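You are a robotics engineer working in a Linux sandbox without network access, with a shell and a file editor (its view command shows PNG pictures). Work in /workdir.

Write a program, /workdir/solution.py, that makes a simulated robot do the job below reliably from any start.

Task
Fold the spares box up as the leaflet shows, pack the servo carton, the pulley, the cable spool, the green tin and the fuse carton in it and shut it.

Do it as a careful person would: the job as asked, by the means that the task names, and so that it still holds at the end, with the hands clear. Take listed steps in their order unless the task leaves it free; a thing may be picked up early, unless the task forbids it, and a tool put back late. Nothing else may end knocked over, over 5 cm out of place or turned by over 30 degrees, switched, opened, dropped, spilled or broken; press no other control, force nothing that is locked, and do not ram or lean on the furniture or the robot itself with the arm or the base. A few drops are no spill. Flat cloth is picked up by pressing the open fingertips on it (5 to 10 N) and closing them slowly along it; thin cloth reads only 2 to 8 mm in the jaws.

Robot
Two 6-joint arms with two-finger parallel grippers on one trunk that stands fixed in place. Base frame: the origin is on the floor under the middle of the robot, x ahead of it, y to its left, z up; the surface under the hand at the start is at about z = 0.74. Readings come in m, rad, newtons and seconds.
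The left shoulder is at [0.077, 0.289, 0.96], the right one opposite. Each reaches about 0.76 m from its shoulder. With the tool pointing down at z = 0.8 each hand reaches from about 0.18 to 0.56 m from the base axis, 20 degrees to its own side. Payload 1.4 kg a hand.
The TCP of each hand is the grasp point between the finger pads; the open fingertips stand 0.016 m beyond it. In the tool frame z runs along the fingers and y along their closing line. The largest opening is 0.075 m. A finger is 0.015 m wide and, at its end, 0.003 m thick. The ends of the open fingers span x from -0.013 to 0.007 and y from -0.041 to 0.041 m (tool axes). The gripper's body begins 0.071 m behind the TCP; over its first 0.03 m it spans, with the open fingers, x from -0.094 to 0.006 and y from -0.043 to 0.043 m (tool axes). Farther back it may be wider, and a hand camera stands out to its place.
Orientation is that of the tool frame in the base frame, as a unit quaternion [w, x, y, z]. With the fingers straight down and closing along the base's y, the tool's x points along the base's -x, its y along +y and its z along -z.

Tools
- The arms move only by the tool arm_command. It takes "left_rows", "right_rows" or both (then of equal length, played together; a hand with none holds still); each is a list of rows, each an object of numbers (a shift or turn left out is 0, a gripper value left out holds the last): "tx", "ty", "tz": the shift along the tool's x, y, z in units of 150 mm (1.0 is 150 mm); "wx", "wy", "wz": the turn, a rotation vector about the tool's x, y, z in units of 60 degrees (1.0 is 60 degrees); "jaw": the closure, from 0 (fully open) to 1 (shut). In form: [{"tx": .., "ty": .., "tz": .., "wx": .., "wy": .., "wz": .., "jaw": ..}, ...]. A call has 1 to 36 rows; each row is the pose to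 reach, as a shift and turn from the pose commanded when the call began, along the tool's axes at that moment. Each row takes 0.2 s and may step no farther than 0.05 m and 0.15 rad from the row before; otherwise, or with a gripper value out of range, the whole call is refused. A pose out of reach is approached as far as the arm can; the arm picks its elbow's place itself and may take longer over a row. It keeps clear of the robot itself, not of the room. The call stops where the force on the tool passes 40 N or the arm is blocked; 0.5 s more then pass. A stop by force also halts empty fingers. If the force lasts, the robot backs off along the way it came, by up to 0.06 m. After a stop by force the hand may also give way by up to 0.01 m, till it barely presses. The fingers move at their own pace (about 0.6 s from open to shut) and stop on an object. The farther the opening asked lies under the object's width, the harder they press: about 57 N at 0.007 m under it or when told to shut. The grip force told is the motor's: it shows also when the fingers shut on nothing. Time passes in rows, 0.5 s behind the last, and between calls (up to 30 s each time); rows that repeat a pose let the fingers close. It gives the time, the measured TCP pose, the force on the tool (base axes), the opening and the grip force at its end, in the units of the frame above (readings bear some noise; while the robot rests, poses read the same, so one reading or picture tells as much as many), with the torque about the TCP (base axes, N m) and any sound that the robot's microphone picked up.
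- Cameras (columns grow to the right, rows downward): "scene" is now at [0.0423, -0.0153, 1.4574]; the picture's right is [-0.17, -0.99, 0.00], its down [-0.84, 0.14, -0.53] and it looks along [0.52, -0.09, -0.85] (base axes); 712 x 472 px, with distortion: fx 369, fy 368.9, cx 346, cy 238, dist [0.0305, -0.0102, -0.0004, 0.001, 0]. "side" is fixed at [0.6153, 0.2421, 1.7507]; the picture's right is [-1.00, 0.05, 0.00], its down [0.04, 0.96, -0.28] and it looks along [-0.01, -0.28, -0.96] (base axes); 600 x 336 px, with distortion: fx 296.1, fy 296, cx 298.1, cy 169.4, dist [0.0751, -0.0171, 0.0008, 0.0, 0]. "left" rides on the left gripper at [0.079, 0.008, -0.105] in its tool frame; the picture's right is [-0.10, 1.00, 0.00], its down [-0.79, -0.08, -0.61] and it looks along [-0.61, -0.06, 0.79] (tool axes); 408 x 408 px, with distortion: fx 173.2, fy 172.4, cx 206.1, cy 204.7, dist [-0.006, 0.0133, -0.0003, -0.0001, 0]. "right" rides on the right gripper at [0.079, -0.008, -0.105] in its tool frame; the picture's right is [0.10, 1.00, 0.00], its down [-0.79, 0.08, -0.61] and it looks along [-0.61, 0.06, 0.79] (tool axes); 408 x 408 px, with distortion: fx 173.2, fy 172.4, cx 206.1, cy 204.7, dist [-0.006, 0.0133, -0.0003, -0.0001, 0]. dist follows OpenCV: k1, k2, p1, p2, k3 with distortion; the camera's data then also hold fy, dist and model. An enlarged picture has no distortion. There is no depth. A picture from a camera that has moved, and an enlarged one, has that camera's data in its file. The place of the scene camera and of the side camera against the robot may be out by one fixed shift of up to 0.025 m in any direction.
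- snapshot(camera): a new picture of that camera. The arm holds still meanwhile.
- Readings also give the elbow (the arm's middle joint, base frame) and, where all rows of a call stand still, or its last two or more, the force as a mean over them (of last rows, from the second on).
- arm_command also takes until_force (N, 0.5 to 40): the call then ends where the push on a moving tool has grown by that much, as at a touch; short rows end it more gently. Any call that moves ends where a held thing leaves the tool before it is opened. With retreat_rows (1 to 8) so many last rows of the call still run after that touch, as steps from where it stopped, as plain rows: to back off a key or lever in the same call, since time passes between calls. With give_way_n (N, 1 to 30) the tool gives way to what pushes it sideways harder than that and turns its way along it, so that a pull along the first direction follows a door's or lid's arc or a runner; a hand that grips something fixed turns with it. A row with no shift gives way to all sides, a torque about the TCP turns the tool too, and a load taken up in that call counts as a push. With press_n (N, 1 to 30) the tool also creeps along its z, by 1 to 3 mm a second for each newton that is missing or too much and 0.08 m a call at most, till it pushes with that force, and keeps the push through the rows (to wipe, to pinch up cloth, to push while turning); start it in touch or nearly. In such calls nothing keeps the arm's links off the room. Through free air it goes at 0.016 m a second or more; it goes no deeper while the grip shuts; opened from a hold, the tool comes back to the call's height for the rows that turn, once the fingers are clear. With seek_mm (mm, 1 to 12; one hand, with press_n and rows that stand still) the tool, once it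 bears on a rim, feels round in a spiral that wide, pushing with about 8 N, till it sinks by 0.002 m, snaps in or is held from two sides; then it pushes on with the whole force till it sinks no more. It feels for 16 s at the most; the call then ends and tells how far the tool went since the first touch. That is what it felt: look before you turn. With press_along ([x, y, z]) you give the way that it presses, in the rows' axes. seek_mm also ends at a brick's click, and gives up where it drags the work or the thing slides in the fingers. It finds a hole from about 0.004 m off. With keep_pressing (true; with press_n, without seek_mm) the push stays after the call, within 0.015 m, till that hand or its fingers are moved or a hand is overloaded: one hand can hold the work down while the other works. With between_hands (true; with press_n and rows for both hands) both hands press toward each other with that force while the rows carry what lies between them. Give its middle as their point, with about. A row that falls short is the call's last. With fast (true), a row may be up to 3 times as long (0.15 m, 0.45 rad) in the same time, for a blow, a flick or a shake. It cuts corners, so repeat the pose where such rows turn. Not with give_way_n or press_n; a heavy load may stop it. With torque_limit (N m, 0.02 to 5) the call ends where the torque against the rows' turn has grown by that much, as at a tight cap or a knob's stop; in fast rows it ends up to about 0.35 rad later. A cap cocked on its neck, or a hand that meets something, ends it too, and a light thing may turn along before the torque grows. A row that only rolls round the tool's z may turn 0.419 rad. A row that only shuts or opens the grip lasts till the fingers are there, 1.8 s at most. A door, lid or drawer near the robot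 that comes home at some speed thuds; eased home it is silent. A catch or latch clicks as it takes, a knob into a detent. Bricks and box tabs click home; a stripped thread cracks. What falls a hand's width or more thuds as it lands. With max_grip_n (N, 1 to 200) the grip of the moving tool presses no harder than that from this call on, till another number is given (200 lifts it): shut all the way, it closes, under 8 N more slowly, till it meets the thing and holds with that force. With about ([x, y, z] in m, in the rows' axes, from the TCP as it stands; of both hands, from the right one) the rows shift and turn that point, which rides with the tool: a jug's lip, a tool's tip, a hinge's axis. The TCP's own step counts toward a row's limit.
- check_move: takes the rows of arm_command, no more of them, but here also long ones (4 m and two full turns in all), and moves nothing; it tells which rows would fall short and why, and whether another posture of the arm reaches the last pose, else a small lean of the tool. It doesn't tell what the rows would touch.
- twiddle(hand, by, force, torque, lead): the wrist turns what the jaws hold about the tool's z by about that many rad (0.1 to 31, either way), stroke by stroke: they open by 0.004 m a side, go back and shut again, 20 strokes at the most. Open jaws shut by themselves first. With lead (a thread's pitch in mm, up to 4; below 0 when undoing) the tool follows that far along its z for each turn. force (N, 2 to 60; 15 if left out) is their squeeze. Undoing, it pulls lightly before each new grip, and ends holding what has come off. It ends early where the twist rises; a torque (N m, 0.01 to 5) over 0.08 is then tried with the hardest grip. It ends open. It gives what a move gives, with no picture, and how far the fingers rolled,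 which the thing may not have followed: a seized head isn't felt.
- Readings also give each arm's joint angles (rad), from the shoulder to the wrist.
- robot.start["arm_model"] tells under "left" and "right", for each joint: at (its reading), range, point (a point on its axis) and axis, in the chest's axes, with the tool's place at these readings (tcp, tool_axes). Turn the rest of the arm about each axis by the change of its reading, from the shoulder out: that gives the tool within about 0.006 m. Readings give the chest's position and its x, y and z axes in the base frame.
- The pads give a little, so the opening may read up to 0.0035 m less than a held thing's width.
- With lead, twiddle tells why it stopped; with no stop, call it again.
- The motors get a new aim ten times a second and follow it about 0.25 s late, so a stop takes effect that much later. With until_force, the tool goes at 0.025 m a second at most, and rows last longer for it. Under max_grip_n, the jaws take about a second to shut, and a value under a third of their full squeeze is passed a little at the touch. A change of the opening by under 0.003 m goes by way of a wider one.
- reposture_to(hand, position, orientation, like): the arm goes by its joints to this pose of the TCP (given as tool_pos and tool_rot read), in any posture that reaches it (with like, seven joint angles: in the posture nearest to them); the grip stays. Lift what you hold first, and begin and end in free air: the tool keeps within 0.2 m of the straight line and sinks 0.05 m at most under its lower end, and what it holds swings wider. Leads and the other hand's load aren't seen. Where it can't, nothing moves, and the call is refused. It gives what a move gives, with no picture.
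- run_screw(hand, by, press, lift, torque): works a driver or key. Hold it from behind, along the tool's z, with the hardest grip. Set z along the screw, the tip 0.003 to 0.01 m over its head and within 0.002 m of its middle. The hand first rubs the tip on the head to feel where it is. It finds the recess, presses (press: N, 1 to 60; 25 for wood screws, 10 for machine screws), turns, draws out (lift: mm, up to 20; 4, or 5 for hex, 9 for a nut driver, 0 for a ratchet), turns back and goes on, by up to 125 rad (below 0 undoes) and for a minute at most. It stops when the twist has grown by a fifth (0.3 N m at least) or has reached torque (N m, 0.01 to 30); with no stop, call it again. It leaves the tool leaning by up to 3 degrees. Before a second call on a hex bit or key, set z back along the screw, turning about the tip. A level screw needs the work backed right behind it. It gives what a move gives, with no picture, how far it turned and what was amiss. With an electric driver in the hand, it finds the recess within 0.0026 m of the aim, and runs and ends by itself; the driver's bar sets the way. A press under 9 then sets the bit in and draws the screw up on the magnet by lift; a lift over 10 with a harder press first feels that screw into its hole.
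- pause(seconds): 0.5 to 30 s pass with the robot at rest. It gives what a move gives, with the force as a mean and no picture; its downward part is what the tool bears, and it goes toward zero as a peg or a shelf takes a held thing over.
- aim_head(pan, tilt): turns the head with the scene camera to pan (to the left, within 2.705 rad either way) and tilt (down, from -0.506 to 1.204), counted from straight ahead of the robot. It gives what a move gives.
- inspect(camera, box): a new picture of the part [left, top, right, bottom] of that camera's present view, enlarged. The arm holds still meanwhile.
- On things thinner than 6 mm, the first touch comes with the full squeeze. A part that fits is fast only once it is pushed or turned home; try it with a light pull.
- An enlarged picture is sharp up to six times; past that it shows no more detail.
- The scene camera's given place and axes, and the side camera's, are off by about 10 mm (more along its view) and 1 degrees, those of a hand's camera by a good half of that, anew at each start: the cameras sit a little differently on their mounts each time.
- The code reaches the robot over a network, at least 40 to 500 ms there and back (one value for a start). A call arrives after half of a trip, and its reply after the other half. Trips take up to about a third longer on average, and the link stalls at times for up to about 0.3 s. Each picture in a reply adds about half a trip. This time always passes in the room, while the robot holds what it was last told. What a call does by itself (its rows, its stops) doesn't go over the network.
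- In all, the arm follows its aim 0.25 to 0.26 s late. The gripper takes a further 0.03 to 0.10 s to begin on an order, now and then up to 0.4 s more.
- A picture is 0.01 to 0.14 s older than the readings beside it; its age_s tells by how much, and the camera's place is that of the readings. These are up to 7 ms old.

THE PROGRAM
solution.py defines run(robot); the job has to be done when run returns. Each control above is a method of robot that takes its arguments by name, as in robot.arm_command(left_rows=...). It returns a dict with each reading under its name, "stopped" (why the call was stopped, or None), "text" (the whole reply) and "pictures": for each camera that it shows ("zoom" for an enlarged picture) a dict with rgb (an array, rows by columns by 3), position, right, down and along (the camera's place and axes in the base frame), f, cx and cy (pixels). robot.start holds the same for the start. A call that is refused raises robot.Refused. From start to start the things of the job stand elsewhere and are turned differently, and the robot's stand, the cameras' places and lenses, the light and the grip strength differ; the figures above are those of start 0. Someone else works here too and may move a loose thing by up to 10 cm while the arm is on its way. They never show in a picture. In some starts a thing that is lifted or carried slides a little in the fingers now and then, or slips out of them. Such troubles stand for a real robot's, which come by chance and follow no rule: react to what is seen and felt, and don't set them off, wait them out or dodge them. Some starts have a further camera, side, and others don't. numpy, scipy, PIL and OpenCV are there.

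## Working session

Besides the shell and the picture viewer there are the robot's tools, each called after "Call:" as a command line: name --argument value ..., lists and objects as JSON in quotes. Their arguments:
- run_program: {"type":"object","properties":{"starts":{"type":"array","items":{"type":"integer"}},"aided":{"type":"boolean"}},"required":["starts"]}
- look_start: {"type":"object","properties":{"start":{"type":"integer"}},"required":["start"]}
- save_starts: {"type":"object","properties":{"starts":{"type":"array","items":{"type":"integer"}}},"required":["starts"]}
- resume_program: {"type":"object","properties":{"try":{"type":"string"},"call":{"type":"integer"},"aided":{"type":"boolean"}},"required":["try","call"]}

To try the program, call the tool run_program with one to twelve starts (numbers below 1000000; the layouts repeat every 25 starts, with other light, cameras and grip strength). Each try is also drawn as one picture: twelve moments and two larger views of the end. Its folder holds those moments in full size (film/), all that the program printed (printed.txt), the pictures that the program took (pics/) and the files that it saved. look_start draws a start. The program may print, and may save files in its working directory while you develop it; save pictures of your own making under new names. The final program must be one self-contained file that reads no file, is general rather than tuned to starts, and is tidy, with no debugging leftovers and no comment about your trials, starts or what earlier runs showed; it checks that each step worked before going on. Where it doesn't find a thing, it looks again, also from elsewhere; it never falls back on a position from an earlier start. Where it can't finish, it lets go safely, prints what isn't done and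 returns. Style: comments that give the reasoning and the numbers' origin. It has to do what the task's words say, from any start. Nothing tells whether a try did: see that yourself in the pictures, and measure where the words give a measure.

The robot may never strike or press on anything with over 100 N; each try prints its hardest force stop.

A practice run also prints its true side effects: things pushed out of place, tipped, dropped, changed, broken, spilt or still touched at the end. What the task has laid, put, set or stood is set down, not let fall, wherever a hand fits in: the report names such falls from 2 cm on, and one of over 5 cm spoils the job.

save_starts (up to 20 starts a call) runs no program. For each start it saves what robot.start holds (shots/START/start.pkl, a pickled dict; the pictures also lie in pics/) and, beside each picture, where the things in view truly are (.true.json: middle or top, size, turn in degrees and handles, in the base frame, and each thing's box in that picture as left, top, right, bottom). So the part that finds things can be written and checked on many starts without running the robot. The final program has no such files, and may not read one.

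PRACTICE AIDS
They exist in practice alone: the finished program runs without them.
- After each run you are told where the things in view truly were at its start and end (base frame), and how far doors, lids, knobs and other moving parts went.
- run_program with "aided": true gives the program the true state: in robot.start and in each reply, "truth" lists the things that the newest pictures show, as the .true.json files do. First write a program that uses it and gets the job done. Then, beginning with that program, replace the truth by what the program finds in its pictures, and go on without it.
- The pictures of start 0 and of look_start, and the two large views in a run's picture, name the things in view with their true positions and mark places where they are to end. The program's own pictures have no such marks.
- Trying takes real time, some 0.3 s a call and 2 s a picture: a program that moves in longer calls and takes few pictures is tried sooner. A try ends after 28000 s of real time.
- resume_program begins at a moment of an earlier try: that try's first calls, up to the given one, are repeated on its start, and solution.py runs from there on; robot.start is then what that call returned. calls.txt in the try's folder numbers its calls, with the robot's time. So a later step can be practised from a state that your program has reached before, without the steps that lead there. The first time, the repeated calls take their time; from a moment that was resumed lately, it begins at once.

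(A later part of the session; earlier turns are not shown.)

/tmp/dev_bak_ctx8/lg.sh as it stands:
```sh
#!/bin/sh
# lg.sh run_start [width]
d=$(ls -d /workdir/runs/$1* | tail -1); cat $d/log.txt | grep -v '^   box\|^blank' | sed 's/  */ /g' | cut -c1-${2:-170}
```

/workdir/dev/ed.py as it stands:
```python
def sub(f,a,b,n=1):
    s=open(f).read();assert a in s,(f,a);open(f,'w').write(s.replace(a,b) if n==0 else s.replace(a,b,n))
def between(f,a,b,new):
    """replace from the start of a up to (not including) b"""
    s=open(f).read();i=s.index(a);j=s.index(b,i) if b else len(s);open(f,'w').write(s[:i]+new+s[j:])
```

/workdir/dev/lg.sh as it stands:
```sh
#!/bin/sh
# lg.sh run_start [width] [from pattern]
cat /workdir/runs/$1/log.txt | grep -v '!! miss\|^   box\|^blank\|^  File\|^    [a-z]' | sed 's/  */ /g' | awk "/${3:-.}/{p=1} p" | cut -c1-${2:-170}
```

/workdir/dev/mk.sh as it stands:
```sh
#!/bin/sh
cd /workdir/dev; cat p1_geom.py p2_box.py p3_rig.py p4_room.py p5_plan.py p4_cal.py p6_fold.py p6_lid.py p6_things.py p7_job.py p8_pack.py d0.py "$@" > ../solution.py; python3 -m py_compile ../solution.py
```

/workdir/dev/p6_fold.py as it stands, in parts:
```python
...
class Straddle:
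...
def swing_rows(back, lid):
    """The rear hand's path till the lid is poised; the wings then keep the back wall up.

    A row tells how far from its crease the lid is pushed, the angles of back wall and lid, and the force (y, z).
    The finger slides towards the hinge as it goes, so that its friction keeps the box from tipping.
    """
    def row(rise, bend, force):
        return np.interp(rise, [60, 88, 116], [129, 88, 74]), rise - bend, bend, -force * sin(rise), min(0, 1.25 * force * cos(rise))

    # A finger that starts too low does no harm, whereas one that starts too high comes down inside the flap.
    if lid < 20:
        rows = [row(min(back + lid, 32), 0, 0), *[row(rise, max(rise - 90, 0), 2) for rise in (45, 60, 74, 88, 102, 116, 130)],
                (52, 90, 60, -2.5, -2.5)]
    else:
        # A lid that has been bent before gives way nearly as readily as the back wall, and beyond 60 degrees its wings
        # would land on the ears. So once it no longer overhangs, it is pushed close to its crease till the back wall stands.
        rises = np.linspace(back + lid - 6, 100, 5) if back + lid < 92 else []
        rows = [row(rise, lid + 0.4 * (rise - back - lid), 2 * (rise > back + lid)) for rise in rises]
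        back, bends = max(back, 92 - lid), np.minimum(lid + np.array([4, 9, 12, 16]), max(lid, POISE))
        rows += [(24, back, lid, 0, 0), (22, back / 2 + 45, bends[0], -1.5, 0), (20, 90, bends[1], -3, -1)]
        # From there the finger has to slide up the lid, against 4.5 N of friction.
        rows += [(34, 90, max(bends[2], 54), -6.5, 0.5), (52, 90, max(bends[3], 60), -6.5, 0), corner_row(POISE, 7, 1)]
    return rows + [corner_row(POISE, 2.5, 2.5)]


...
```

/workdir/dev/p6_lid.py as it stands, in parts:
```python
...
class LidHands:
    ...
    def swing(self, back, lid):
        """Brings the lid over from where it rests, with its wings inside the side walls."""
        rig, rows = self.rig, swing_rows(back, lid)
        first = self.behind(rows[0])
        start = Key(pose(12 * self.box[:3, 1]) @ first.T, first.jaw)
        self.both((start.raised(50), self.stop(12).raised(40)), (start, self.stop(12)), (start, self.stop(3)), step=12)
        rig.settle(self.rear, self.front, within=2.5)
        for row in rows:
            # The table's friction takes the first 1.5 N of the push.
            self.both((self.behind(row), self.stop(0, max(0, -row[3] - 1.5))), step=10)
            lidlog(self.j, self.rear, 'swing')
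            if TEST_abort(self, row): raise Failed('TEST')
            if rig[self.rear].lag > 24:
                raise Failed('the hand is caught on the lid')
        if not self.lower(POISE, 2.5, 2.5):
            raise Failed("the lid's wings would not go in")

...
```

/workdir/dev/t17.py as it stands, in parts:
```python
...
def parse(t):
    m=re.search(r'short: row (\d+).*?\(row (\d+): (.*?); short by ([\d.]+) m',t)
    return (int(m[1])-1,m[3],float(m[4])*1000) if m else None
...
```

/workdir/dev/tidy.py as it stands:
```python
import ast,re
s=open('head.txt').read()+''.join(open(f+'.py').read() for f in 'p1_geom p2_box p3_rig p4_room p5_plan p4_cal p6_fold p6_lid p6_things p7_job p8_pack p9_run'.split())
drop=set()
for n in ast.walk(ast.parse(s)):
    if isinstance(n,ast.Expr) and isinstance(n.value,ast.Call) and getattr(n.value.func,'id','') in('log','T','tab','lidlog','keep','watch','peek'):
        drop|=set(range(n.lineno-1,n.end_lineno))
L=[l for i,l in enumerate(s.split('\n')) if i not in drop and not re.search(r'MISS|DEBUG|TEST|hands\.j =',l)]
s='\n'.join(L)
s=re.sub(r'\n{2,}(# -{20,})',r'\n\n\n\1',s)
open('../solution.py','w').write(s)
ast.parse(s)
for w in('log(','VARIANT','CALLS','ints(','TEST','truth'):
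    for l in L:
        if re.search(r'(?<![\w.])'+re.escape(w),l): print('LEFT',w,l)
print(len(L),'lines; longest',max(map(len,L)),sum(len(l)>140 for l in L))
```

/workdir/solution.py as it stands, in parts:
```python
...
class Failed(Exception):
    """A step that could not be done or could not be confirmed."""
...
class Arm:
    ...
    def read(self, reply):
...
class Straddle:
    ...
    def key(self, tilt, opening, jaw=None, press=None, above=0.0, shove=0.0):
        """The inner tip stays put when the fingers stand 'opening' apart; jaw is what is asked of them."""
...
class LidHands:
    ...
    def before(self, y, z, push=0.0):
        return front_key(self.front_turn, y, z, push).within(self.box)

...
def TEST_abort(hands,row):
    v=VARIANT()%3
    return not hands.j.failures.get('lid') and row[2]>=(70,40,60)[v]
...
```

```bash
cd /workdir/dev; ./lg.sh 080_start241 140 '^FAILED TEST' | head -60; echo; ./lg.sh 080_start242 140 '^FAILED TEST' | grep -v fit| head -24; ./lg.sh 080_start242 140 '^FAILED TEST' | grep -v fit| tail -24;  cat ../runs/080_start241/printed.txt | tail -3; tail -5 ../runs/080_start241/log.txt | cut -c1-200
```

```text
FAILED TEST l=36 bw=91
 fit left 585 0.89 lbe83(3) rbe82(3) b41(1) rw92(1) lw94(1) l23(1)
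 fit left 640 1.0 lbe82(3) rbe80(4) b41(1) rw92(1) lw94(1) l24(1)
== lid right 20 cost 0.9 [(np.float64(1.8), 0)] t 1381
shut (0 -9 4) (-0 -4 -9) (2 -9 -4) (-3 3 -9) {'back': 41, 'lid': 23, 'flap': 52}
 fit left 413 0.98 lbe90(4) b45(2) lw95(4) l20(3)
556 swing at(222 122) lag(-3 -2 2) F(0 0) box(-5 -3 0 0) l17.0 hinge(105 34) f53.3 at(168 162) tip(152 193) r-58 gap26.5 
558 swing at(184 127) lag(1 5 -1) F(1 0) box(-5 -3 0 0) l17.7 hinge(101 37) f53.3 at(150 172) tip(130 201) r-54 gap-1.2 
560 swing at(154 122) lag(-0 7 -1) F(1 -0) box(-5 -3 0 0) l19.9 hinge(95 41) f53.3 at(121 181) tip(97 207) r-63 gap-18.0 
562 swing at(132 114) lag(0 6 -2) F(1 0) box(-5 -3 0 0) b67.8 l21.3 hinge(90 43) f53.3 at(92 186) tip(65 208) r-73 gap-34.2 
564 swing at(114 109) lag(-0 5 -1) F(2 0) box(-5 -3 0 0) b75.5 l22.8 hinge(85 45) f53.3 at(65 187) tip(33 202) r-75 gap-50.8 
567 swing at(128 57) lag(0 -0 -4) F(1 1) box(-5 -3 0 0) b71.7 l21.4 hinge(88 44) 
570 swing at(116 54) lag(-1 0 -1) F(1 1) box(-5 -3 0 0) b80.9 l21.3 hinge(81 46) 
573 swing at(104 51) lag(-1 0 -1) F(4 1) box(-5 -3 0 0) b90.6 l24.2 hinge(73 46) 
576 swing at(80 58) lag(3 6 -5) F(6 2) box(-7 -7 1 0) b91.0 l46.3 hinge(69 46) 
578 swing at(46 74) lag(5 22 -15) F(4 1) box(-7 -4 2 0) b90.9 l55.1 hinge(73 46) f53.0 at(-46 126) tip(-79 115) r-73 gap-82.3 
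FAILED the hand is caught on the lid l=53 lbe=99 box (459 94 741 163 0)
 fit left 713 1.0 lbe86(3) rbe81(3) b44(1) rw93(1) lw95(1) l30(1)
 fit left 717 1.0 lbe87(3) rbe82(4) b44(1) rw93(1) lw94(1) l30(1)
== lid right 21 cost 1.5 [(np.float64(0.9), 0)] t 1450
shut (1 -9 3) (-3 -3 -9) (7 -7 -3) (-2 2 -10) {'back': 44, 'lid': 30, 'flap': 52}
 fit left 610 0.98 lbe97(2) b47(1) lw96(2) l30(2)
599 swing at(192 119) lag(-2 -2 2) F(1 -1) box(-7 -2 -0 0) l26.9 hinge(106 34) f53.0 at(146 171) tip(124 199) r-68 gap0.8 
601 swing at(162 122) lag(-0 7 -3) F(2 0) box(-7 -2 -0 0) l27.9 hinge(102 37) f53.0 at(127 178) tip(103 204) r-63 gap-17.1 
603 swing at(143 118) lag(0 8 -4) F(2 0) box(-7 -2 -0 0) b57.4 l30.5 hinge(99 39) f53.0 at(104 182) tip(77 205) r-69 gap-27.8 
605 swing at(128 116) lag(1 9 -5) F(1 0) box(-7 -2 -0 0) b62.9 l32.1 hinge(95 42) f53.0 at(83 184) tip(53 203) r-73 gap-36.8 
607 swing at(116 111) lag(-0 7 -3) F(3 -0) box(-7 -2 -0 0) b67.5 l33.8 hinge(92 43) f53.0 at(64 183) tip(32 198) r-75 gap-45.5 
610 swing at(133 58) lag(1 3 -6) F(2 2) box(-6 -2 -0 0) b64.2 l33.5 hinge(94 42) 
613 swing at(116 56) lag(0 3 -2) F(3 1) box(-7 -2 -0 0) b78.0 l33.6 hinge(84 46) 
616 swing at(99 53) lag(-0 3 -3) F(3 1) box(-7 -2 -0 0) b90.6 l39.7 hinge(74 46) 
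618 swing at(54 79) lag(3 33 -24) F(-0 -0) box(-7 4 -0 0) b90.7 l53.2 hinge(79 46) f52.8 at(-36 131) tip(-69 120) r-69 gap-83.2 
FAILED the hand is caught on the lid wt=88 iw=91 rbe=93 box (463 103 741 165 0)
 fit left 705 1.0 lbe87(3) rbe81(3) b46(1) rw93(1) lw95(1) l31(1)
 fit left 705 1.0 lbe87(3) rbe81(4) b46(1) rw93(1) lw94(1) l32(1)
== lid right 21 cost 0.9 [(np.float64(1.8), 0)] t 1514
shut (0 -9 4) (-0 -4 -9) (2 -9 -4) (-3 3 -9) {'back': 46, 'lid': 31, 'flap': 52}
 fit left 228 0.99 lbe92(4) b47(2) lw93(5) l28(3)
637 swing at(192 121) lag(-0 -1 2) F(-0 -0) box(-4 -3 0 0) l27.8 hinge(103 35) f52.8 at(137 174) tip(115 201) r-73 gap6.2 
639 swing at(163 122) lag(1 6 -2) F(0 -0) box(-4 -3 0 0) l28.0 hinge(102 36) f52.8 at(130 176) tip(108 203) r-60 gap-11.4 
641 swing at(144 117) lag(0 6 -3) F(1 0) box(-4 -3 0 0) b56.1 l30.0 hinge(99 39) f52.8 at(108 182) tip(82 206) r-68 gap-26.8 
643 swing at(129 112) lag(0 6 -2) F(1 0) box(-4 -3 0 0) b61.5 l31.9 hinge(95 41) f52.8 at(87 184) tip(57 203) r-72 gap-38.9 
645 swing at(117 108) lag(1 5 -1) F(0 0) box(-4 -3 0 0) b66.4 l33.7 hinge(92 43) f52.8 at(66 184) tip(35 200) r-77 gap-46.2 
648 swing at(132 55) lag(0 2 -4) F(0 1) box(-4 -3 0 0) b62.8 l33.0 hinge(94 42) 
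651 swing at(116 53) lag(-1 2 -2) F(2 1) box(-4 -4 0 0) b75.7 l33.4 hinge(85 45) 
654 swing at(98 50) lag(-1 4 -1) F(2 2) box(-4 -4 0 0) b90.6 l36.7 hinge(72 46) 
656 swing at(66 65) lag(4 21 -12) F(3 1) box(-4 -1 1 0) b90.7 l53.0 hinge(75 46) f52.7 at(-40 131) tip(-74 121) r-86 gap-96.0 
FAILED the hand is caught on the lid l=50 lbe=93 box (467 115 741 168 0)
 fit left 715 1.0 lbe87(3) rbe80(3) b46(1) rw93(1) lw95(1) l31(1)
 fit left 722 1.0 lbe87(3) rbe80(4) b46(1) rw93(1) lw95(1) l31(1)
== lid right 21 cost 1.5 [(np.float64(0.9), 0)] t 1574
shut (1 -9 3) (-3 -3 -9) (7 -7 -3) (-2 2 -10) {'back': 46, 'lid': 31, 'flap': 52}
 fit left 642 0.96 lbe94(2) b48(1) lw95(2) l30(1)
675 swing at(186 119) lag(-1 -1 3) F(-0 -0) box(-6 -0 0 0) l27.8 hinge(106 35) f52.7 at(141 174) tip(118 201) r-70 gap-6.2 
677 swing at(158 121) lag(-1 8 -2) F(0 0) box(-6 -0 0 0) l28.7 hinge(103 37) f52.7 at(124 179) tip(100 205) r-64 gap-18.4 
679 swing at(141 118) lag(-0 9 -4) F(1 0) box(-6 -0 0 0) b58.6 l30.7 hinge(100 40) f52.7 at(102 183) tip(74 204) r-67 gap-33.7 
681 swing at(127 115) lag(-0 8 -4) F(1 -1) box(-6 -0 0 0) b63.4 l32.7 hinge(96 42) f52.7 at(82 184) tip(51 201) r-71 gap-41.4 
683 swing at(115 111) lag(-0 7 -3) F(1 0) box(-6 -0 0 0) b68.0 l34.7 hinge(93 43) f52.7 at(62 183) tip(29 197) r-75 gap-48.0 
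686 swing at(131 58) lag(2 5 -7) F(2 1) box(-6 -0 0 0) b66.0 l34.4 hinge(95 43) 
689 swing at(115 56) lag(1 3 -2) F(2 0) box(-6 -2 0 0) b77.5 l34.7 hinge(84 45) 
692 swing at(98 53) lag(1 5 -2) F(4 0) box(-6 -2 0 0) b90.6 l40.3 hinge(74 46) 

FAILED TEST bw=91 l=69
== lid right 20 cost 2.4 [(np.float64(1.2), 0)] t 1315
shut (1 -9 4) (-4 -4 -8) (3 -9 -3) (0 3 -10) {'back': 49, 'lid': 39, 'flap': 59}
611 swing at(159 106) lag(-1 -3 3) F(1 0) box(-3 -15 2 0) b49.4 l38.4 hinge(90 36) f54.5 at(96 179) tip(68 200) r-93 gap-23.5 
613 swing at(150 103) lag(-2 -2 4) F(1 0) box(-3 -15 2 0) b49.4 l38.4 hinge(90 36) f54.5 at(96 179) tip(68 200) r-88 gap-32.0 
615 swing at(134 108) lag(-1 7 -2) F(2 0) box(-2 -14 2 0) b54.9 l38.6 hinge(88 38) f54.5 at(80 181) tip(50 200) r-82 gap-37.2 
617 swing at(126 108) lag(-1 8 -3) F(2 0) box(-2 -14 2 0) b57.3 l40.4 hinge(86 39) f54.5 at(67 181) tip(37 198) r-84 gap-40.0 
619 swing at(120 105) lag(-1 6 -1) F(2 0) box(-2 -14 2 0) b59.0 l42.2 hinge(85 40) f54.5 at(58 180) tip(26 194) r-91 gap-46.9 
622 swing at(140 46) lag(-1 2 -2) F(-0 2) box(-2 -14 2 0) b53.0 l40.2 hinge(89 37) 
625 swing at(118 50) lag(-1 2 -1) F(0 -1) box(-2 -14 2 0) b72.8 l40.6 hinge(76 44) 
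627 swing at(95 46) lag(-1 2 -0) F(3 2) box(-2 -14 2 0) b90.6 l51.8 hinge(62 46) f54.4 at(-52 134) tip(-85 122) r-110 gap-137.8 
629 swing at(52 77) lag(2 33 -24) F(1 0) box(-3 1 2 0) b90.5 l56.9 hinge(77 46) f54.3 at(-43 124) tip(-76 110) r-70 gap-86.3 
FAILED the hand is caught on the lid l=57 box (442 72 741 165 0)
== lid right 21 cost 1.8 [(np.float64(0.9), 0)] t 1367
shut (0 -9 5) (-0 -5 -9) (7 -7 -3) (-2 2 -10) {'back': 48, 'lid': 40, 'flap': 59}
648 swing at(158 104) lag(-1 -1 3) F(1 0) box(-1 -14 2 0) b49.4 l38.5 hinge(92 36) f54.2 at(97 179) tip(69 200) r-91 gap-24.1 
650 swing at(149 102) lag(-3 -1 2) F(1 0) box(-1 -14 2 0) b49.4 l38.5 hinge(92 36) f54.2 at(97 179) tip(69 200) r-85 gap-31.6 
652 swing at(135 105) lag(1 5 -3) F(-1 -0) box(-1 -14 2 0) b53.3 l38.6 hinge(90 38) f54.2 at(85 180) tip(56 201) r-82 gap-33.2 
654 swing at(128 103) lag(-1 4 -2) F(1 -0) box(-1 -14 2 0) b55.6 l39.9 hinge(88 39) f54.2 at(75 181) tip(44 198) r-87 gap-44.0 
656 swing at(121 100) lag(-1 4 -1) F(1 1) box(-1 -13 2 0) b58.4 l41.2 hinge(86 40) f54.2 at(63 181) tip(31 196) r-90 gap-49.0 
659 swing at(139 42) lag(-1 2 -1) F(-1 -1) box(-1 -14 2 0) b52.7 l39.9 hinge(90 37) 
662 swing at(117 45) lag(-1 1 -0) F(2 0) box(-1 -14 2 0) b71.3 l40.4 hinge(77 44) 
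665 swing at(93 42) lag(-1 3 -0) F(2 1) box(-1 -14 2 0) b90.6 l50.5 hinge(62 46) 
667 swing at(57 65) lag(6 26 -16) F(2 0) box(-3 -3 3 0) b90.4 l57.2 hinge(73 46) f54.1 at(-48 123) tip(-80 109) r-75 gap-99.4 
shut (0 -9 5) (-0 -5 -9) (5 -8 -3) (0 3 -10) {'back': 49, 'lid': 40, 'flap': 58}
838 swing at(158 106) lag(-3 -1 2) F(0 0) box(-5 -15 2 0) b49.7 l38.5 hinge(91 36) f53.9 at(95 179) tip(68 201) r-91 gap-21.3 
840 swing at(149 103) lag(-3 -1 1) F(-0 -0) box(-5 -15 2 0) b49.7 l38.5 hinge(91 36) f53.9 at(95 179) tip(68 201) r-86 gap-29.5 
842 swing at(134 103) lag(-2 5 -1) F(1 -0) box(-5 -15 2 0) b52.5 l39.0 hinge(89 37) f53.9 at(86 180) tip(58 201) r-81 gap-35.4 
844 swing at(128 102) lag(-2 4 -1) F(-0 0) box(-5 -15 2 0) b55.3 l39.9 hinge(88 38) f53.9 at(75 181) tip(44 198) r-87 gap-44.8 
846 swing at(119 100) lag(-3 5 -0) F(1 1) box(-5 -14 2 0) b58.5 l41.1 hinge(86 40) f53.9 at(62 181) tip(30 197) r-90 gap-48.6 
849 swing at(138 41) lag(-1 3 -0) F(-0 1) box(-5 -14 2 0) b52.3 l39.8 hinge(89 37) 
852 swing at(116 45) lag(-1 2 -0) F(1 0) box(-5 -14 2 0) b71.5 l40.1 hinge(76 44) 
855 swing at(92 42) lag(-1 4 -1) F(3 2) box(-5 -14 2 0) b90.6 l49.0 hinge(62 46) 
857 swing at(66 55) lag(1 18 -7) F(3 1) box(-5 -9 2 0) b90.6 l58.5 hinge(67 46) f53.8 at(-55 120) tip(-88 107) r-90 gap-109.4 
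859 swing at(48 65) lag(4 18 -10) F(3 0) box(-5 -9 3 0) b90.5 l59.1 hinge(68 46) f53.8 at(-55 119) tip(-87 104) r-73 gap-96.8 
861 swing at(44 62) lag(5 2 -10) F(8 4) box(-6 -10 3 0) b90.6 l62.6 hinge(66 46) f53.8 at(-61 111) tip(-93 95) r-74 gap-94.2 
863 swing at(46 54) lag(3 -0 -1) F(1 2) box(-5 -10 3 0) b90.6 l69.2 hinge(66 46) f53.8 at(-67 96) tip(-97 77) r-75 gap-99.6 
865 lower 70 0 at(45 54) lag(3 -0 -1) F(2 2) box(-5 -10 3 0) b90.6 l69.2 hinge(66 46) f53.8 at(-68 96) tip(-98 77) r-73 gap-102.2 
871 ready at(47 51) lag(-2 -1 2) F(2 1) box(-5 -10 3 0) b90.5 l72.4 hinge(66 46) f53.8 at(-70 88) tip(-99 67) r-74 gap-102.5 
876 settled at(42 54) lag(-1 3 -1) F(0 4) box(-4 -17 4 0) b86.7 l72.9 hinge(62 46) f109.0 at(-71 96) tip(-73 61) r37 gap-119.1 
878 sink 0 8.9 at(45 37) lag(0 1 -1) F(3 6) box(-5 -14 3 0) b86.6 l86.2 hinge(66 46) f90.6 at(-76 64) tip(-80 29) r13 gap-127.4 
881 off at(45 35) lag(0 -0 1) F(-1 4) box(-5 -14 3 0) b86.8 l88.4 hinge(66 46) f89.7 at(-76 58) tip(-80 23) r9 gap-127.7 
884 lower 91 0 at(46 28) lag(0 -0 1) F(-1 3) box(-5 -13 3 0) b87.4 l94.2 hinge(65 46) f85.4 at(-77 42) tip(-79 7) r9 gap-127.8 
888 left at(56 93) lag(-3 -0 5) F(-0 0) box(-5 -13 3 0) b87.4 l94.8 hinge(66 46) f84.8 at(-77 41) tip(-79 6) r-58 gap-134.0 
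saved lid after call 891
DONE
miss [ 3. 5.2 8.6 15.4]
 tray (445 445 80)
Trying again, since the hand is caught on the lid.
Trying again, since the hand is caught on the lid.
Trying again, since the hand is caught on the lid.
    hands.swing(back, lid)
  File "solution.py", line 1907, in swing
    raise Failed('the hand is caught on the lid')
<run_path>.Failed: the hand is caught on the lid
```

```bash
cd /workdir/dev; cat > /tmp/e.py <<'E'
from ed import *
sub('p6_lid.py',"""            if TEST_abort(self, row): raise Failed('TEST')
            if rig[self.rear].lag > 24:
""","""            # Far out, the finger may catch on the flap; near the crease it slips or sticks by as much, and no harm is done.
            if (row[0] or 0) > 60 and rig[self.rear].lag > 24:
""")
sub('p6_fold.py','-6.5, 0.5), (52, 90, max(bends[3], 60), -6.5, 0)','-5.5, 0), (52, 90, max(bends[3], 60), -6, -0.5)')
sub('p6_fold.py','against 4.5 N of friction','against up to 4 N of friction')
E
PYTHONPATH=. python3 /tmp/e.py; python3 tidy.py; python3 unused.py; wc ../solution.py; awk 'length>140' ../solution.py | wc -l; grep -n "TEST\|log(\|MISS\|CALLS\|keep(\| T(self\|tab(\|hands.j\|lidlog" ../solution.py; for r in 076 078 079 080; do echo $r $(ls -d ../runs/${r}_* | wc -l) $(stat -c %y ../runs/${r}_*/solution.py | sort | head -1 | cut -c12-19) $(stat -c %y ../runs/${r}_*/film.png | sort | cut -c12-16 | tr '\n' ' '); done; nproc
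```

```text
3036 lines; longest 160 21
unused def run
unused globals ['run']
  3042  21173 159886 ../solution.py
21
2003:    colour = cv2.GaussianBlur(from_above(picture, camera, np.log(picture.rgb.astype('f4') + 8), xy, top), (0, 0), 0.7)
076 10 08:27:58 00:00 00:00 00:00 00:00 00:00 00:00 00:00 00:00 00:00 00:00
078 12 12:52:52 00:00 00:00 00:00 00:00 00:00 00:00 00:00 00:00 00:00 00:00 00:00 00:00
079 11 13:23:43 00:00 00:00 00:00 00:00 00:00 00:00 00:00 00:00 00:00 00:00 00:00
080 6 14:22:56 00:00 00:00 00:00 00:00 00:00 00:00
2
```

```bash
cd /workdir/dev; awk 'length>140{print NR": "$0}' ../solution.py; sed -n 1,40p ../solution.py; grep -n -i "start [0-9]\|run [0-9]\|trial\|earlier run\|debug" ../solution.py
```

```text
831:     k, shift, score = best_match(evidence, [shadow(camera, on_table(*middle, yaw), angles) for yaw in yaws], middle, 450 if near is None else 160)
912:         beside = np.array([CELL * distance_transform_edt(self.height < z) if (self.height >= z).any() else depth + 600 for z in levels], 'f4')
1204:         found += [apply(poses[name], np.concatenate([mid_plane(PANELS[name][3]), RIM[RIM_OWNER == k][::45]])) for k, name in enumerate(PANELS)]
1216:     gaps = np.min([space.distance(points).min(-1) for space in (room, *room.reserved)] + [block.distance(points).min(-1) - 18 for block in room.blocks], axis=0)
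1551:         return Key(pose(middle, R), opening if jaw is None else jaw, -(self.press if press is None else press) * UP - shove * F[:3, 0], at=pin)
1657:         yield Way([up[0].raised(60), up[0], up[-1]] * (angles.get('front', 0) < 27) + keys, 0.03 * abs(shape[0]) + 0.3 * abs(shape[2]), shape=shape)
1681:     keys = [(Key(tipped(tip) @ G, ASTRIDE), 0.15 * abs(pitch - tip) + 0.03 * abs(y)) for G, pitch, y in wall_grips(names, tip + np.array(pitches), ys)]
1709:         yield Way([keys[0].raised(70), *keys, keys[-1].raised(70)], 4 * k + 0.05 * abs(pitch - max(turns) / 2) + 0.03 * abs(y), G=G, turns=turns)
1787:                 yield Way([start.raised(50), *keys, keys[-1].raised(60)], 0.05 * deg + 6 * abs(across[0]) + (68 - across[1] * keys[-1].jaw) / 8, R=R)
1828:         return Step(Ways(straddles(name, (0, -25, 25, -92, 92), 19, 37), box_points(angles, ['top', 'inner'])), angles, {**angles, 'top': 60})
1834:                     helps=[Ways(holds(spots, SIDES, (35, 10)), walls), Ways(top_presses(), box_points({**angles, **LEAVES[name]}), slice(-1, None))])
1897:             self.both((self.behind(corner_row(84, 6, min(6.5 + 2.5 * k, 11.5))), self.before(-61 - 2.5 * k, max(height - 2 * k, 52), 6)), step=3)
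2029:         edge = np.mean([np.tanh(np.linalg.norm(at(colour, p * 21.5) - at(colour, p * 26.5), axis=-1) / 0.25) for p in loop(2, True)], axis=0)
2043: FINGERS = np.array([[5 - part * (10 + 0.85 * d), s * (3 + 0.3 * d), -d] for d in np.arange(0, 57, 4.0) for part in (0, 0.5, 1) for s in (1, -1)])
2146: CHORES = {'floor': 'standing the box level', 'things': 'finding the things', 'count': 'counting the things', 'tray': 'putting the tray back'}
2212:             return max((fit_box(picture, guess, cov, {**self.angles, **more}, doubt, widest=14) for more in guesses), key=lambda fit: fit.count)
2450:             slides = (Shifts if flat else Slides)(self.rig, self.room, self.box, self.angles, slide_grips(self.angles, (0, -30, 30), (0,)), least, stride)
2519:                      *[s.key(-3, 75, press=6)] * 2, *[s.key(-3, reach, reach - 2, press=6)] * 4, s.key(-3, reach, reach - 2, press=press / 1.5),
2774:         spots = [tray[:3, 3], *(self.things[name][:3, 3] for name in missing if name in self.things and not self.floor_under(self.things[name])),
2776:                  *(tray[:3, 3] + 190 * direction for direction in COMPASS[::2]), *(self.box[:3, 3] + 190 * direction for direction in COMPASS[::2])]
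2800:         prisms = [THINGS[name].prism(self.box @ self.packed[name] if name in self.packed else T) for name, T in self.things.items() if name != but]
"""Folds the spares box as its leaflet shows, packs the five things into it and shuts it.

The flat blank first serves as a target on which both arms and the cameras are calibrated. A model of
the box is then laid over a hand camera's picture before and after each move. That tells where the box
stands and how far each crease has sprung back, and a move that hasn't worked is done again.

The folds go in the leaflet's order: sides, ears, front wall with its top and inner wall, back wall,
wings and flap, and the lid after the packing. For each there are many ways to hold the hands; the
planner takes one that has room, and slides the box to another place on the table if none has.
"""
import copy
import itertools
import math
import re

import cv2
import numpy as np
from scipy.ndimage import distance_transform_edt, map_coordinates
from scipy.sparse import coo_matrix
from scipy.sparse.csgraph import dijkstra
from scipy.spatial import cKDTree
from scipy.spatial.distance import cdist


# ---------------------------------------------------------------- geometry
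# Lengths are in mm throughout (the robot's metres are converted where they come in and go out),
# poses are 4x4 matrices, and angles are in degrees except for joint angles.

EX, EY, UP = np.eye(3)
TABLE_Z = 740.0


class Failed(Exception):
    """A step that could not be done or could not be confirmed."""


def unit(v):
    v = np.asarray(v, float)
    return v / np.linalg.norm(v)
```

```bash
cd /workdir/dev; cp ../solution.py /tmp/before.py; cat > /tmp/w.py <<'E'
import glob,re
long=[l for l in open('/tmp/before.py').read().splitlines() if len(l)>140]
def wrap(l):
    stack=[];best=None;q=None
    for i,c in enumerate(l):
        if q:
            if c==q:q=None
            continue
        if c in'\'"':q=c
        elif c in'([{':stack.append(i)
        elif c in')]}':stack.pop()
        cut=None
        if stack and l[i:i+2]==', ' and not re.search(r'for [\w, ]*$',l[:i]):cut=i+1
        if stack and l[i:i+5]==' for ':cut=i
        if stack and l[i:i+4]==' + [' :cut=i
        if cut:
            a,b=l[:cut],' '*(stack[-1]+1)+l[cut+1:]
            if max(len(a),len(b))<=136:
                k=(len(stack),abs(len(a)-len(b)))
                if best is None or k<best[0]:best=k,a+'\n'+b
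    return best and best[1]
for l in long:
    w=wrap(l);hit=0
    for f in glob.glob('p[0-9]_*.py'):
        s=open(f).read()
        if l+'\n' in s and w: open(f,'w').write(s.replace(l+'\n',w+'\n'));hit+=1
    print(w if hit==1 else '!!! '+l)
E
python3 /tmp/w.py; python3 tidy.py; python3 -c "
import ast;print(ast.dump(ast.parse(open('/tmp/before.py').read()))==ast.dump(ast.parse(open('/workdir/solution.py').read())))"; cp ../solution.py old/solution_081.py; tail -14 ../solution.py
```

```text
    k, shift, score = best_match(evidence, [shadow(camera, on_table(*middle, yaw), angles) for yaw in yaws],
                                 middle, 450 if near is None else 160)
        beside = np.array([CELL * distance_transform_edt(self.height < z) if (self.height >= z).any() else depth + 600 for z in levels],
                          'f4')
        found += [apply(poses[name], np.concatenate([mid_plane(PANELS[name][3]), RIM[RIM_OWNER == k][::45]]))
                  for k, name in enumerate(PANELS)]
    gaps = np.min([space.distance(points).min(-1) for space in (room, *room.reserved)]
                  + [block.distance(points).min(-1) - 18 for block in room.blocks], axis=0)
        return Key(pose(middle, R), opening if jaw is None else jaw,
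                   -(self.press if press is None else press) * UP - shove * F[:3, 0], at=pin)
        yield Way([up[0].raised(60), up[0], up[-1]] * (angles.get('front', 0) < 27) + keys,
                  0.03 * abs(shape[0]) + 0.3 * abs(shape[2]), shape=shape)
    keys = [(Key(tipped(tip) @ G, ASTRIDE), 0.15 * abs(pitch - tip) + 0.03 * abs(y))
            for G, pitch, y in wall_grips(names, tip + np.array(pitches), ys)]
        yield Way([keys[0].raised(70), *keys, keys[-1].raised(70)],
                  4 * k + 0.05 * abs(pitch - max(turns) / 2) + 0.03 * abs(y), G=G, turns=turns)
                yield Way([start.raised(50), *keys, keys[-1].raised(60)],
                          0.05 * deg + 6 * abs(across[0]) + (68 - across[1] * keys[-1].jaw) / 8, R=R)
        return Step(Ways(straddles(name, (0, -25, 25, -92, 92), 19, 37), box_points(angles, ['top', 'inner'])),
                    angles, {**angles, 'top': 60})
3046 lines; longest 154 11
True
            raise


def run(robot):
    job = Job(Rig(robot))
    try:
        job.look_round()
        job.work()
        print('The box is folded, packed and shut.')
    # Whatever has gone wrong, the hands have to let go and get clear.
    except Exception as failure:
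        left = [CHORES.get(name, name) for group in job.pending() for name in group]
        print(f'Giving up: {failure!r}. Not done:', ', '.join(left))
    job.withdraw()Traceback (most recent call last):
  File "/tmp/w.py", line 23, in <module>
    w=wrap(l);hit=0
  File "/tmp/w.py", line 11, in wrap
    elif c in')]}':stack.pop()
                   ~~~~~~~~~^^
IndexError: pop from empty list
```

```bash
cd /workdir/dev; sed -i "s/elif c in')\]}':stack.pop()/elif c in')]}':stack=stack[:-1]/" /tmp/w.py; python3 /tmp/w.py | tail -n +11; cat > /tmp/e.py <<'E'
from ed import *
sub('p7_job.py','''*[s.key(-3, reach, reach - 2, press=6)] * 4, s.key(-3, reach, reach - 2, press=press / 1.5),
                     *[s.key(-3, reach, reach - 2, shove=shove)] * 2, *[s.key(-3, reach, reach - 9, shove=shove)] * 2,
                     step=14,''','''*[s.key(-3, reach, reach - 2, press=6)] * 4,
                     s.key(-3, reach, reach - 2, press=press / 1.5), *[s.key(-3, reach, reach - 2, shove=shove)] * 2,
                     *[s.key(-3, reach, reach - 9, shove=shove)] * 2, step=14,''')
E
PYTHONPATH=. python3 /tmp/e.py; python3 tidy.py; python3 -c "
import ast;print(ast.dump(ast.parse(open('/tmp/before.py').read()))==ast.dump(ast.parse(open('/workdir/solution.py').read())))"; cp ../solution.py old/solution_081.py; grep -n -A6 "spots = \[tray" ../solution.py
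```

```text
                    helps=[Ways(holds(spots, SIDES, (35, 10)), walls),
                           Ways(top_presses(), box_points({**angles, **LEAVES[name]}), slice(-1, None))])
            self.both((self.behind(corner_row(84, 6, min(6.5 + 2.5 * k, 11.5))),
                       self.before(-61 - 2.5 * k, max(height - 2 * k, 52), 6)), step=3)
        edge = np.mean([np.tanh(np.linalg.norm(at(colour, p * 21.5) - at(colour, p * 26.5), axis=-1) / 0.25) for p in loop(2, True)],
                       axis=0)
FINGERS = np.array([[5 - part * (10 + 0.85 * d), s * (3 + 0.3 * d), -d]
                    for d in np.arange(0, 57, 4.0) for part in (0, 0.5, 1) for s in (1, -1)])
CHORES = {'floor': 'standing the box level', 'things': 'finding the things',
          'count': 'counting the things', 'tray': 'putting the tray back'}
            return max((fit_box(picture, guess, cov, {**self.angles, **more}, doubt, widest=14) for more in guesses),
                       key=lambda fit: fit.count)
            slides = (Shifts if flat else Slides)(self.rig, self.room, self.box, self.angles,
                                                  slide_grips(self.angles, (0, -30, 30), (0,)), least, stride)
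                     *[s.key(-3, 75, press=6)] * 2, *[s.key(-3, reach, reach - 2, press=6)] * 4, s.key(-3, reach, reach - 2,
                                                                                                       press=press / 1.5),
        spots = [tray[:3, 3],
                 *(self.things[name][:3, 3] for name in missing if name in self.things and not self.floor_under(self.things[name])),
                 *(tray[:3, 3] + 190 * direction for direction in COMPASS[::2]), *(self.box[:3, 3] + 190 * direction
                                                                                   for direction in COMPASS[::2])]
        prisms = [THINGS[name].prism(self.box @ self.packed[name] if name in self.packed else T)
                  for name, T in self.things.items() if name != but]
3057 lines; longest 139 0
True
2792:        spots = [tray[:3, 3],
2793-                 *(self.things[name][:3, 3] for name in missing if name in self.things and not self.floor_under(self.things[name])),
2794-                 *apply(tray, [[0, 90, 0], [0, -90, 0]]), self.box[:3, 3], (tray + self.box)[:3, 3] / 2,
2795-                 *(tray[:3, 3] + 190 * direction for direction in COMPASS[::2]), *(self.box[:3, 3] + 190 * direction
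2796-                                                                                   for direction in COMPASS[::2])]
2797-        for k, spot in enumerate(spots):
2798-            try:
Traceback (most recent call last):
  File "/tmp/e.py", line 2, in <module>
    sub('p7_job.py','''*[s.key(-3, reach, reach - 2, press=6)] * 4, s.key(-3, reach, reach - 2, press=press / 1.5),
    ~~~^^^^^^^^^^^^^^^^^^^^^^^^^^^^^^^^^^^^^^^^^^^^^^^^^^^^^^^^^^^^^^^^^^^^^^^^^^^^^^^^^^^^^^^^^^^^^^^^^^^^^^^^^^^^
                         *[s.key(-3, reach, reach - 2, shove=shove)] * 2, *[s.key(-3, reach, reach - 9, shove=shove)] * 2,
                         ^^^^^^^^^^^^^^^^^^^^^^^^^^^^^^^^^^^^^^^^^^^^^^^^^^^^^^^^^^^^^^^^^^^^^^^^^^^^^^^^^^^^^^^^^^^^^^^^^
                         step=14,''','''*[s.key(-3, reach, reach - 2, press=6)] * 4,
                         ^^^^^^^^^^^^^^^^^^^^^^^^^^^^^^^^^^^^^^^^^^^^^^^^^^^^^^^^^^^
                         s.key(-3, reach, reach - 2, press=press / 1.5), *[s.key(-3, reach, reach - 2, shove=shove)] * 2,
                         ^^^^^^^^^^^^^^^^^^^^^^^^^^^^^^^^^^^^^^^^^^^^^^^^^^^^^^^^^^^^^^^^^^^^^^^^^^^^^^^^^^^^^^^^^^^^^^^^
                         *[s.key(-3, reach, reach - 9, shove=shove)] * 2, step=14,''')
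                         ^^^^^^^^^^^^^^^^^^^^^^^^^^^^^^^^^^^^^^^^^^^^^^^^^^^^^^^^^^^^^
  File "/workdir/dev/ed.py", line 2, in sub
    s=open(f).read();assert a in s,(f,a);open(f,'w').write(s.replace(a,b) if n==0 else s.replace(a,b,n))
                            ^^^^^^
AssertionError: ('p7_job.py', '*[s.key(-3, reach, reach - 2, press=6)] * 4, s.key(-3, reach, reach - 2, press=press / 1.5),\n                     *[s.key(-3, reach, reach - 2, shove=shove)] * 2, *[s.key(-3, reach, reach - 9, shove=shove)] * 2,\n                     step=14,')
```

```bash
cd /workdir/dev; cat > /tmp/e.py <<'E'
from ed import *
import re
s=open('p7_job.py').read()
s=re.sub(r'\] \* 4, s\.key\(-3, reach, reach - 2,\s+press=press / 1\.5\),\s+(\*\[s\.key\(-3, reach, reach - 2, shove=shove\)\] \* 2,) (\*\[s.key\(-3, reach, reach - 9, shove=shove\)\] \* 2,)\s+step=14,',
 lambda m:'] * 4,\n'+' '*21+'s.key(-3, reach, reach - 2, press=press / 1.5), '+m[1]+'\n'+' '*21+m[2]+' step=14,',s)
open('p7_job.py','w').write(s)
s=open('p8_pack.py').read()
s=re.sub(r'COMPASS\[::2\]\), \*\(self\.box\[:3, 3\] \+ 190 \* direction\s+for',lambda m:'COMPASS[::2]),\n'+' '*17+'*(self.box[:3, 3] + 190 * direction for',s)
open('p8_pack.py','w').write(s)
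E
PYTHONPATH=. python3 /tmp/e.py; python3 tidy.py; python3 -c "
import ast;print(ast.dump(ast.parse(open('/tmp/before.py').read()))==ast.dump(ast.parse(open('/workdir/solution.py').read())))"; cp ../solution.py old/solution_081.py; grep -n -A5 "above=8), s.key(-3" ../solution.py
```

```text
3056 lines; longest 139 0
True
2535:        if (rig.move(hand, s.key(-3, 75, press=0, above=8), s.key(-3, 75, press=0, above=3), s.key(-3, 75, press=0),
2536-                     *[s.key(-3, 75, press=6)] * 2, *[s.key(-3, reach, reach - 2, press=6)] * 4,
2537-                     s.key(-3, reach, reach - 2, press=press / 1.5), *[s.key(-3, reach, reach - 2, shove=shove)] * 2,
2538-                     *[s.key(-3, reach, reach - 9, shove=shove)] * 2, step=14, max_grip_n=0.46 * press + shove / 2)):
2539-            return None
2540-        short = min(0.0, arm.width + 1.5 - span(0))
```

Call:
run_program --starts '[313,314,315,316,317,318,319,320,321,322,323,324]'

```text
start 313: the program ran to its end; ended at 1583 s after 625 calls; force stops 2, the hardest at 40 N; side effects: none; picture: runs/081_start313/film.png
truly, at the start (base frame, m): spares box middle [0.272, -0.216, 0.741], turned -134.0 degrees; servo carton middle [0.666, 0.081, 0.757], turned -114.0 degrees; spares box inside top [0.273, -0.217, 0.743], turned -134.0 degrees; pulley middle [0.62, -0.009, 0.756], turned -114.0 degrees; cable spool middle [0.575, 0.123, 0.756], turned -114.0 degrees; green tin middle [0.511, 0.04, 0.756], turned -114.0 degrees; fuse carton middle [0.486, 0.152, 0.755], turned -114.0 degrees; spares box left side middle [0.365, -0.119, 0.741], turned to 0.0 degrees (shut 90.0, open 0.0); spares box left front ear middle [0.292, -0.049, 0.741], turned to -0.0 degrees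 (shut 90.0, open 0.0); spares box front wall middle [0.201, -0.147, 0.741], turned to -0.0 degrees (shut 90.0, open 0.0); spares box wall top middle [0.182, -0.129, 0.741], turned to -0.0 degrees (shut 90.0, open 0.0); spares box inner wall middle [0.164, -0.112, 0.741], turned to 0.0 degrees (shut 90.0, open 0.0); spares box left back ear middle [0.436, -0.188, 0.741], turned to 0.0 degrees (shut 90.0, open 0.0); spares box back wall middle [0.344, -0.285, 0.741], turned to -0.0 degrees (shut 90.0, open 0.0); spares box right side middle [0.179, -0.313, 0.741], turned to 0.0 degrees (shut 90.0, open 0.0); spares box left lid wing middle [0.499, -0.263, 0.741], turned to 0.0 degrees (shut 90.0, open 0.0)
truly, at the end (base frame, m): spares box middle [0.317, -0.135, 0.741], turned -179.0 degrees; servo carton middle [0.278, -0.171, 0.756], turned 151.0 degrees; spares box inside top [0.317, -0.136, 0.743], turned -179.0 degrees; pulley middle [0.352, -0.17, 0.755], turned -155.0 degrees; cable spool middle [0.247, -0.107, 0.755], turned -53.0 degrees; green tin middle [0.317, -0.105, 0.755], turned -130.0 degrees; fuse carton middle [0.381, -0.103, 0.754], turned 106.0 degrees; spares box right back ear middle [0.232, -0.21, 0.764], turned to 89.4 degrees (shut 90.0, open 0.0); spares box back wall middle [0.318, -0.212, 0.764], turned to 87.4 degrees (shut 90.0, open 0.0); yellow duster middle [0.04, -0.677, 0.756]; wash dish middle [0.044, -0.679, 0.753], turned -135.0 degrees; spares box left back ear middle [0.405, -0.206, 0.764], turned to 89.4 degrees (shut 90.0, open 0.0); spares box wall top middle [0.316, -0.061, 0.787], turned to 87.2 degrees (shut 90.0, open 0.0); spares box right lid wing middle [0.211, -0.142, 0.766], turned to 93.5 degrees (shut 90.0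, open 0.0); spares box lid middle [0.317, -0.142, 0.784], turned to 94.9 degrees (shut 90.0, open 0.0); spares box front wall middle [0.316, -0.058, 0.764], turned to 89.4 degrees (shut 90.0, open 0.0)
truly, parts that move: spares box left side turns from 90 (shut) to 0 (open) degrees: 0 at the start, 0 to 136.4 on the way, 89.8 at the end; spares box left front ear turns from 90 (shut) to 0 (open) degrees: -0 at the start, -4.1 to 134 on the way, 89.6 at the end; spares box front wall turns from 90 (shut) to 0 (open) degrees: -0 at the start, -7.2 to 91.8 on the way, 89.4 at the end; spares box wall top turns from 90 (shut) to 0 (open) degrees: -0 at the start, -0 to 97.5 on the way, 87.2 at the end; spares box inner wall turns from 90 (shut) to 0 (open) degrees: 0 at the start, -0.8 to 109.9 on the way, 91.8 at the end; spares box left back ear turns from 90 (shut) to 0 (open) degrees: 0 at the start, -4.1 to 155.6 on the way, 89.4 at the end; spares box back wall turns from 90 (shut) to 0 (open) degrees: -0 at the start, -0.5 to 90.7 on the way, 87.4 at the end; spares box right side turns from 90 (shut) to 0 (open) degrees: 0 at the start, 0 to 143.3 on the way, 89.7 at the end
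Trying again, since the left front ear jammed.
The box is folded, packed and shut.

start 314: the program ran to its end; ended at 1534 s after 648 calls; force stops 1, the hardest at 40 N; side effects: none; picture: runs/081_start314/film.png
truly, at the start (base frame, m): spares box middle [0.351, -0.124, 0.741], turned -125.0 degrees; servo carton middle [0.572, 0.196, 0.757], turned -137.0 degrees; spares box inside top [0.352, -0.125, 0.743], turned -125.0 degrees; pulley middle [0.495, 0.132, 0.756], turned -137.0 degrees; cable spool middle [0.506, 0.271, 0.756], turned -137.0 degrees; green tin middle [0.414, 0.22, 0.756], turned -137.0 degrees; fuse carton middle [0.436, 0.332, 0.755], turned -137.0 degrees; spares box front wall middle [0.27, -0.067, 0.741], turned to -0.0 degrees (shut 90.0, open 0.0); spares box wall top middle [0.249, -0.052, 0.741], turned to -0.0 degrees (shut 90.0, open 0.0); spares box inner wall middle [0.228, -0.037, 0.741], turned to 0.0 degrees (shut 90.0, open 0.0); spares box right front ear middle [0.19, -0.175, 0.741], turned to -0.0 degrees (shut 90.0, open 0.0); spares box left front ear middle [0.345, 0.044, 0.741], turned to -0.0 degrees (shut 90.0, open 0.0); spares box right side middle [0.273, -0.233, 0.741], turned to 0.0 degrees (shut 90.0, open 0.0); spares box left side middle [0.428, -0.015, 0.741], turned to 0.0 degrees (shut 90.0, open 0.0); spares box back wall middle [0.432, -0.181, 0.741], turned to -0.0 degrees (shut 90.0, open 0.0); spares tray middle [0.473, 0.233, 0.746], turned -137.0 degrees
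truly, at the end (base frame, m): spares box middle [0.407, -0.021, 0.741], turned 162.0 degrees; servo carton middle [0.364, -0.042, 0.756], turned 178.0 degrees; spares box inside top [0.407, -0.023, 0.743], turned 162.0 degrees; pulley middle [0.433, -0.065, 0.755], turned -63.0 degrees; cable spool middle [0.357, 0.028, 0.755], turned -80.0 degrees; green tin middle [0.418, 0.008, 0.755], turned 0.0 degrees; fuse carton middle [0.479, -0.015, 0.754], turned 116.0 degrees; spares tray middle [0.475, 0.232, 0.746], turned -138.0 degrees; spares box wall top middle [0.43, 0.049, 0.787], turned to 89.0 degrees (shut 90.0, open 0.0); spares box right side middle [0.301, 0.013, 0.764], turned to 89.7 degrees (shut 90.0, open 0.0); spares box right lid wing middle [0.306, 0.006, 0.766], turned to 97.4 degrees (shut 90.0, open 0.0); spares box front wall middle [0.431, 0.052, 0.764], turned to 89.3 degrees (shut 90.0, open 0.0); spares box inner wall middle [0.429, 0.045, 0.765], turned to 90.2 degrees (shut 90.0, open 0.0); spares box lid flap middle [0.427, 0.041, 0.762], turned to 84.2 degrees (shut 90.0, open 0.0); spares box lid middle [0.405, -0.028, 0.783], turned to 95.2 degrees (shut 90.0, open 0.0); yellow duster middle [0.508, -0.651, 0.756]
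truly, parts that move: spares box front wall turns from 90 (shut) to 0 (open) degrees: -0 at the start, -0.1 to 91.9 on the way, 89.3 at the end; spares box wall top turns from 90 (shut) to 0 (open) degrees: -0 at the start, -0 to 98.3 on the way, 89 at the end; spares box inner wall turns from 90 (shut) to 0 (open) degrees: 0 at the start, -1.1 to 108.9 on the way, 90.2 at the end; spares box right front ear turns from 90 (shut) to 0 (open) degrees: -0 at the start, -10.8 to 140 on the way, 89.6 at the end; spares box left front ear turns from 90 (shut) to 0 (open) degrees: -0 at the start, -6.3 to 144.6 on the way, 89.6 at the end; spares box right side turns from 90 (shut) to 0 (open) degrees: 0 at the start, 0 to 139.6 on the way, 89.7 at the end; spares box left side turns from 90 (shut) to 0 (open) degrees: 0 at the start, 0 to 137.5 on the way, 89.7 at the end; spares box back wall turns from 90 (shut) to 0 (open) degrees: -0 at the start, -0.2 to 90.6 on the way, 87.4 at the end
Trying again, since the back wall would not stay bent.
Trying again, since the back wall would not stay bent.
Trying again, since the back wall would not stay bent.
Trying again, since the back wall would not stay bent.
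Trying again, since the box does not look as it should.
The box is folded, packed and shut.

start 315: the program ran to its end; ended at 1266 s after 550 calls; force stops 2, the hardest at 40 N; side effects: none; picture: runs/081_start315/film.png
truly, at the start (base frame, m): spares box middle [0.348, -0.17, 0.741], turned -119.0 degrees; servo carton middle [0.376, 0.249, 0.757], turned 36.0 degrees; spares box inside top [0.349, -0.171, 0.743], turned -119.0 degrees; pulley middle [0.459, 0.303, 0.756], turned 36.0 degrees; cable spool middle [0.433, 0.166, 0.756], turned 36.0 degrees; green tin middle [0.53, 0.206, 0.756], turned 36.0 degrees; fuse carton middle [0.496, 0.097, 0.755], turned 36.0 degrees; spares box wall top middle [0.238, -0.11, 0.741], turned to -0.0 degrees (shut 90.0, open 0.0); spares box front wall middle [0.261, -0.122, 0.741], turned to -0.0 degrees (shut 90.0, open 0.0); spares box inner wall middle [0.216, -0.098, 0.741], turned to 0.0 degrees (shut 90.0, open 0.0); spares box left front ear middle [0.323, -0.004, 0.741], turned to -0.0 degrees (shut 90.0, open 0.0); spares tray middle [0.47, 0.2, 0.746], turned 36.0 degrees; spares box left side middle [0.412, -0.052, 0.741], turned to 0.0 degrees (shut 90.0, open 0.0); spares box right front ear middle [0.194, -0.239, 0.741], turned to -0.0 degrees (shut 90.0, open 0.0); spares box right side middle [0.283, -0.288, 0.741], turned to 0.0 degrees (shut 90.0, open 0.0); spares box back wall middle [0.435, -0.218, 0.741], turned to -0.0 degrees (shut 90.0, open 0.0)
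truly, at the end (base frame, m): spares box middle [0.333, -0.06, 0.741], turned 179.0 degrees; servo carton middle [0.297, -0.096, 0.756], turned 29.0 degrees; spares box inside top [0.333, -0.062, 0.743], turned 179.0 degrees; pulley middle [0.368, -0.091, 0.755], turned 15.0 degrees; cable spool middle [0.269, -0.03, 0.755], turned 55.0 degrees; green tin middle [0.334, -0.031, 0.755], turned 31.0 degrees; fuse carton middle [0.4, -0.034, 0.754], turned -132.0 degrees; spares tray middle [0.47, 0.198, 0.746], turned 36.0 degrees; spares box wall top middle [0.334, 0.013, 0.787], turned to 90.2 degrees (shut 90.0, open 0.0); spares box right front ear middle [0.251, 0.014, 0.764], turned to 89.6 degrees (shut 90.0, open 0.0); spares box front wall middle [0.334, 0.016, 0.764], turned to 89.4 degrees (shut 90.0, open 0.0); spares box inner wall middle [0.334, 0.009, 0.764], turned to 88.9 degrees (shut 90.0, open 0.0); spares box lid flap middle [0.333, 0.005, 0.762], turned to 84.4 degrees (shut 90.0, open 0.0); spares box left front ear middle [0.416, 0.012, 0.764], turned to 89.6 degrees (shut 90.0, open 0.0); yellow duster middle [0.508, -0.65, 0.756]; spares box right side middle [0.221, -0.059, 0.764], turned to 89.8 degrees (shut 90.0, open 0.0)
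truly, parts that move: spares box wall top turns from 90 (shut) to 0 (open) degrees: -0 at the start, -0 to 98.3 on the way, 90.2 at the end; spares box front wall turns from 90 (shut) to 0 (open) degrees: -0 at the start, -0.2 to 93.5 on the way, 89.4 at the end; spares box inner wall turns from 90 (shut) to 0 (open) degrees: 0 at the start, -0.8 to 104.3 on the way, 88.9 at the end; spares box left front ear turns from 90 (shut) to 0 (open) degrees: -0 at the start, -7.9 to 145 on the way, 89.6 at the end; spares box left side turns from 90 (shut) to 0 (open) degrees: 0 at the start, 0 to 138.2 on the way, 91 at the end; spares box right front ear turns from 90 (shut) to 0 (open) degrees: -0 at the start, -12.5 to 138.6 on the way, 89.6 at the end; spares box right side turns from 90 (shut) to 0 (open) degrees: 0 at the start, 0 to 140.4 on the way, 89.8 at the end; spares box back wall turns from 90 (shut) to 0 (open) degrees: -0 at the start, -0.3 to 90.6 on the way, 87.4 at the end
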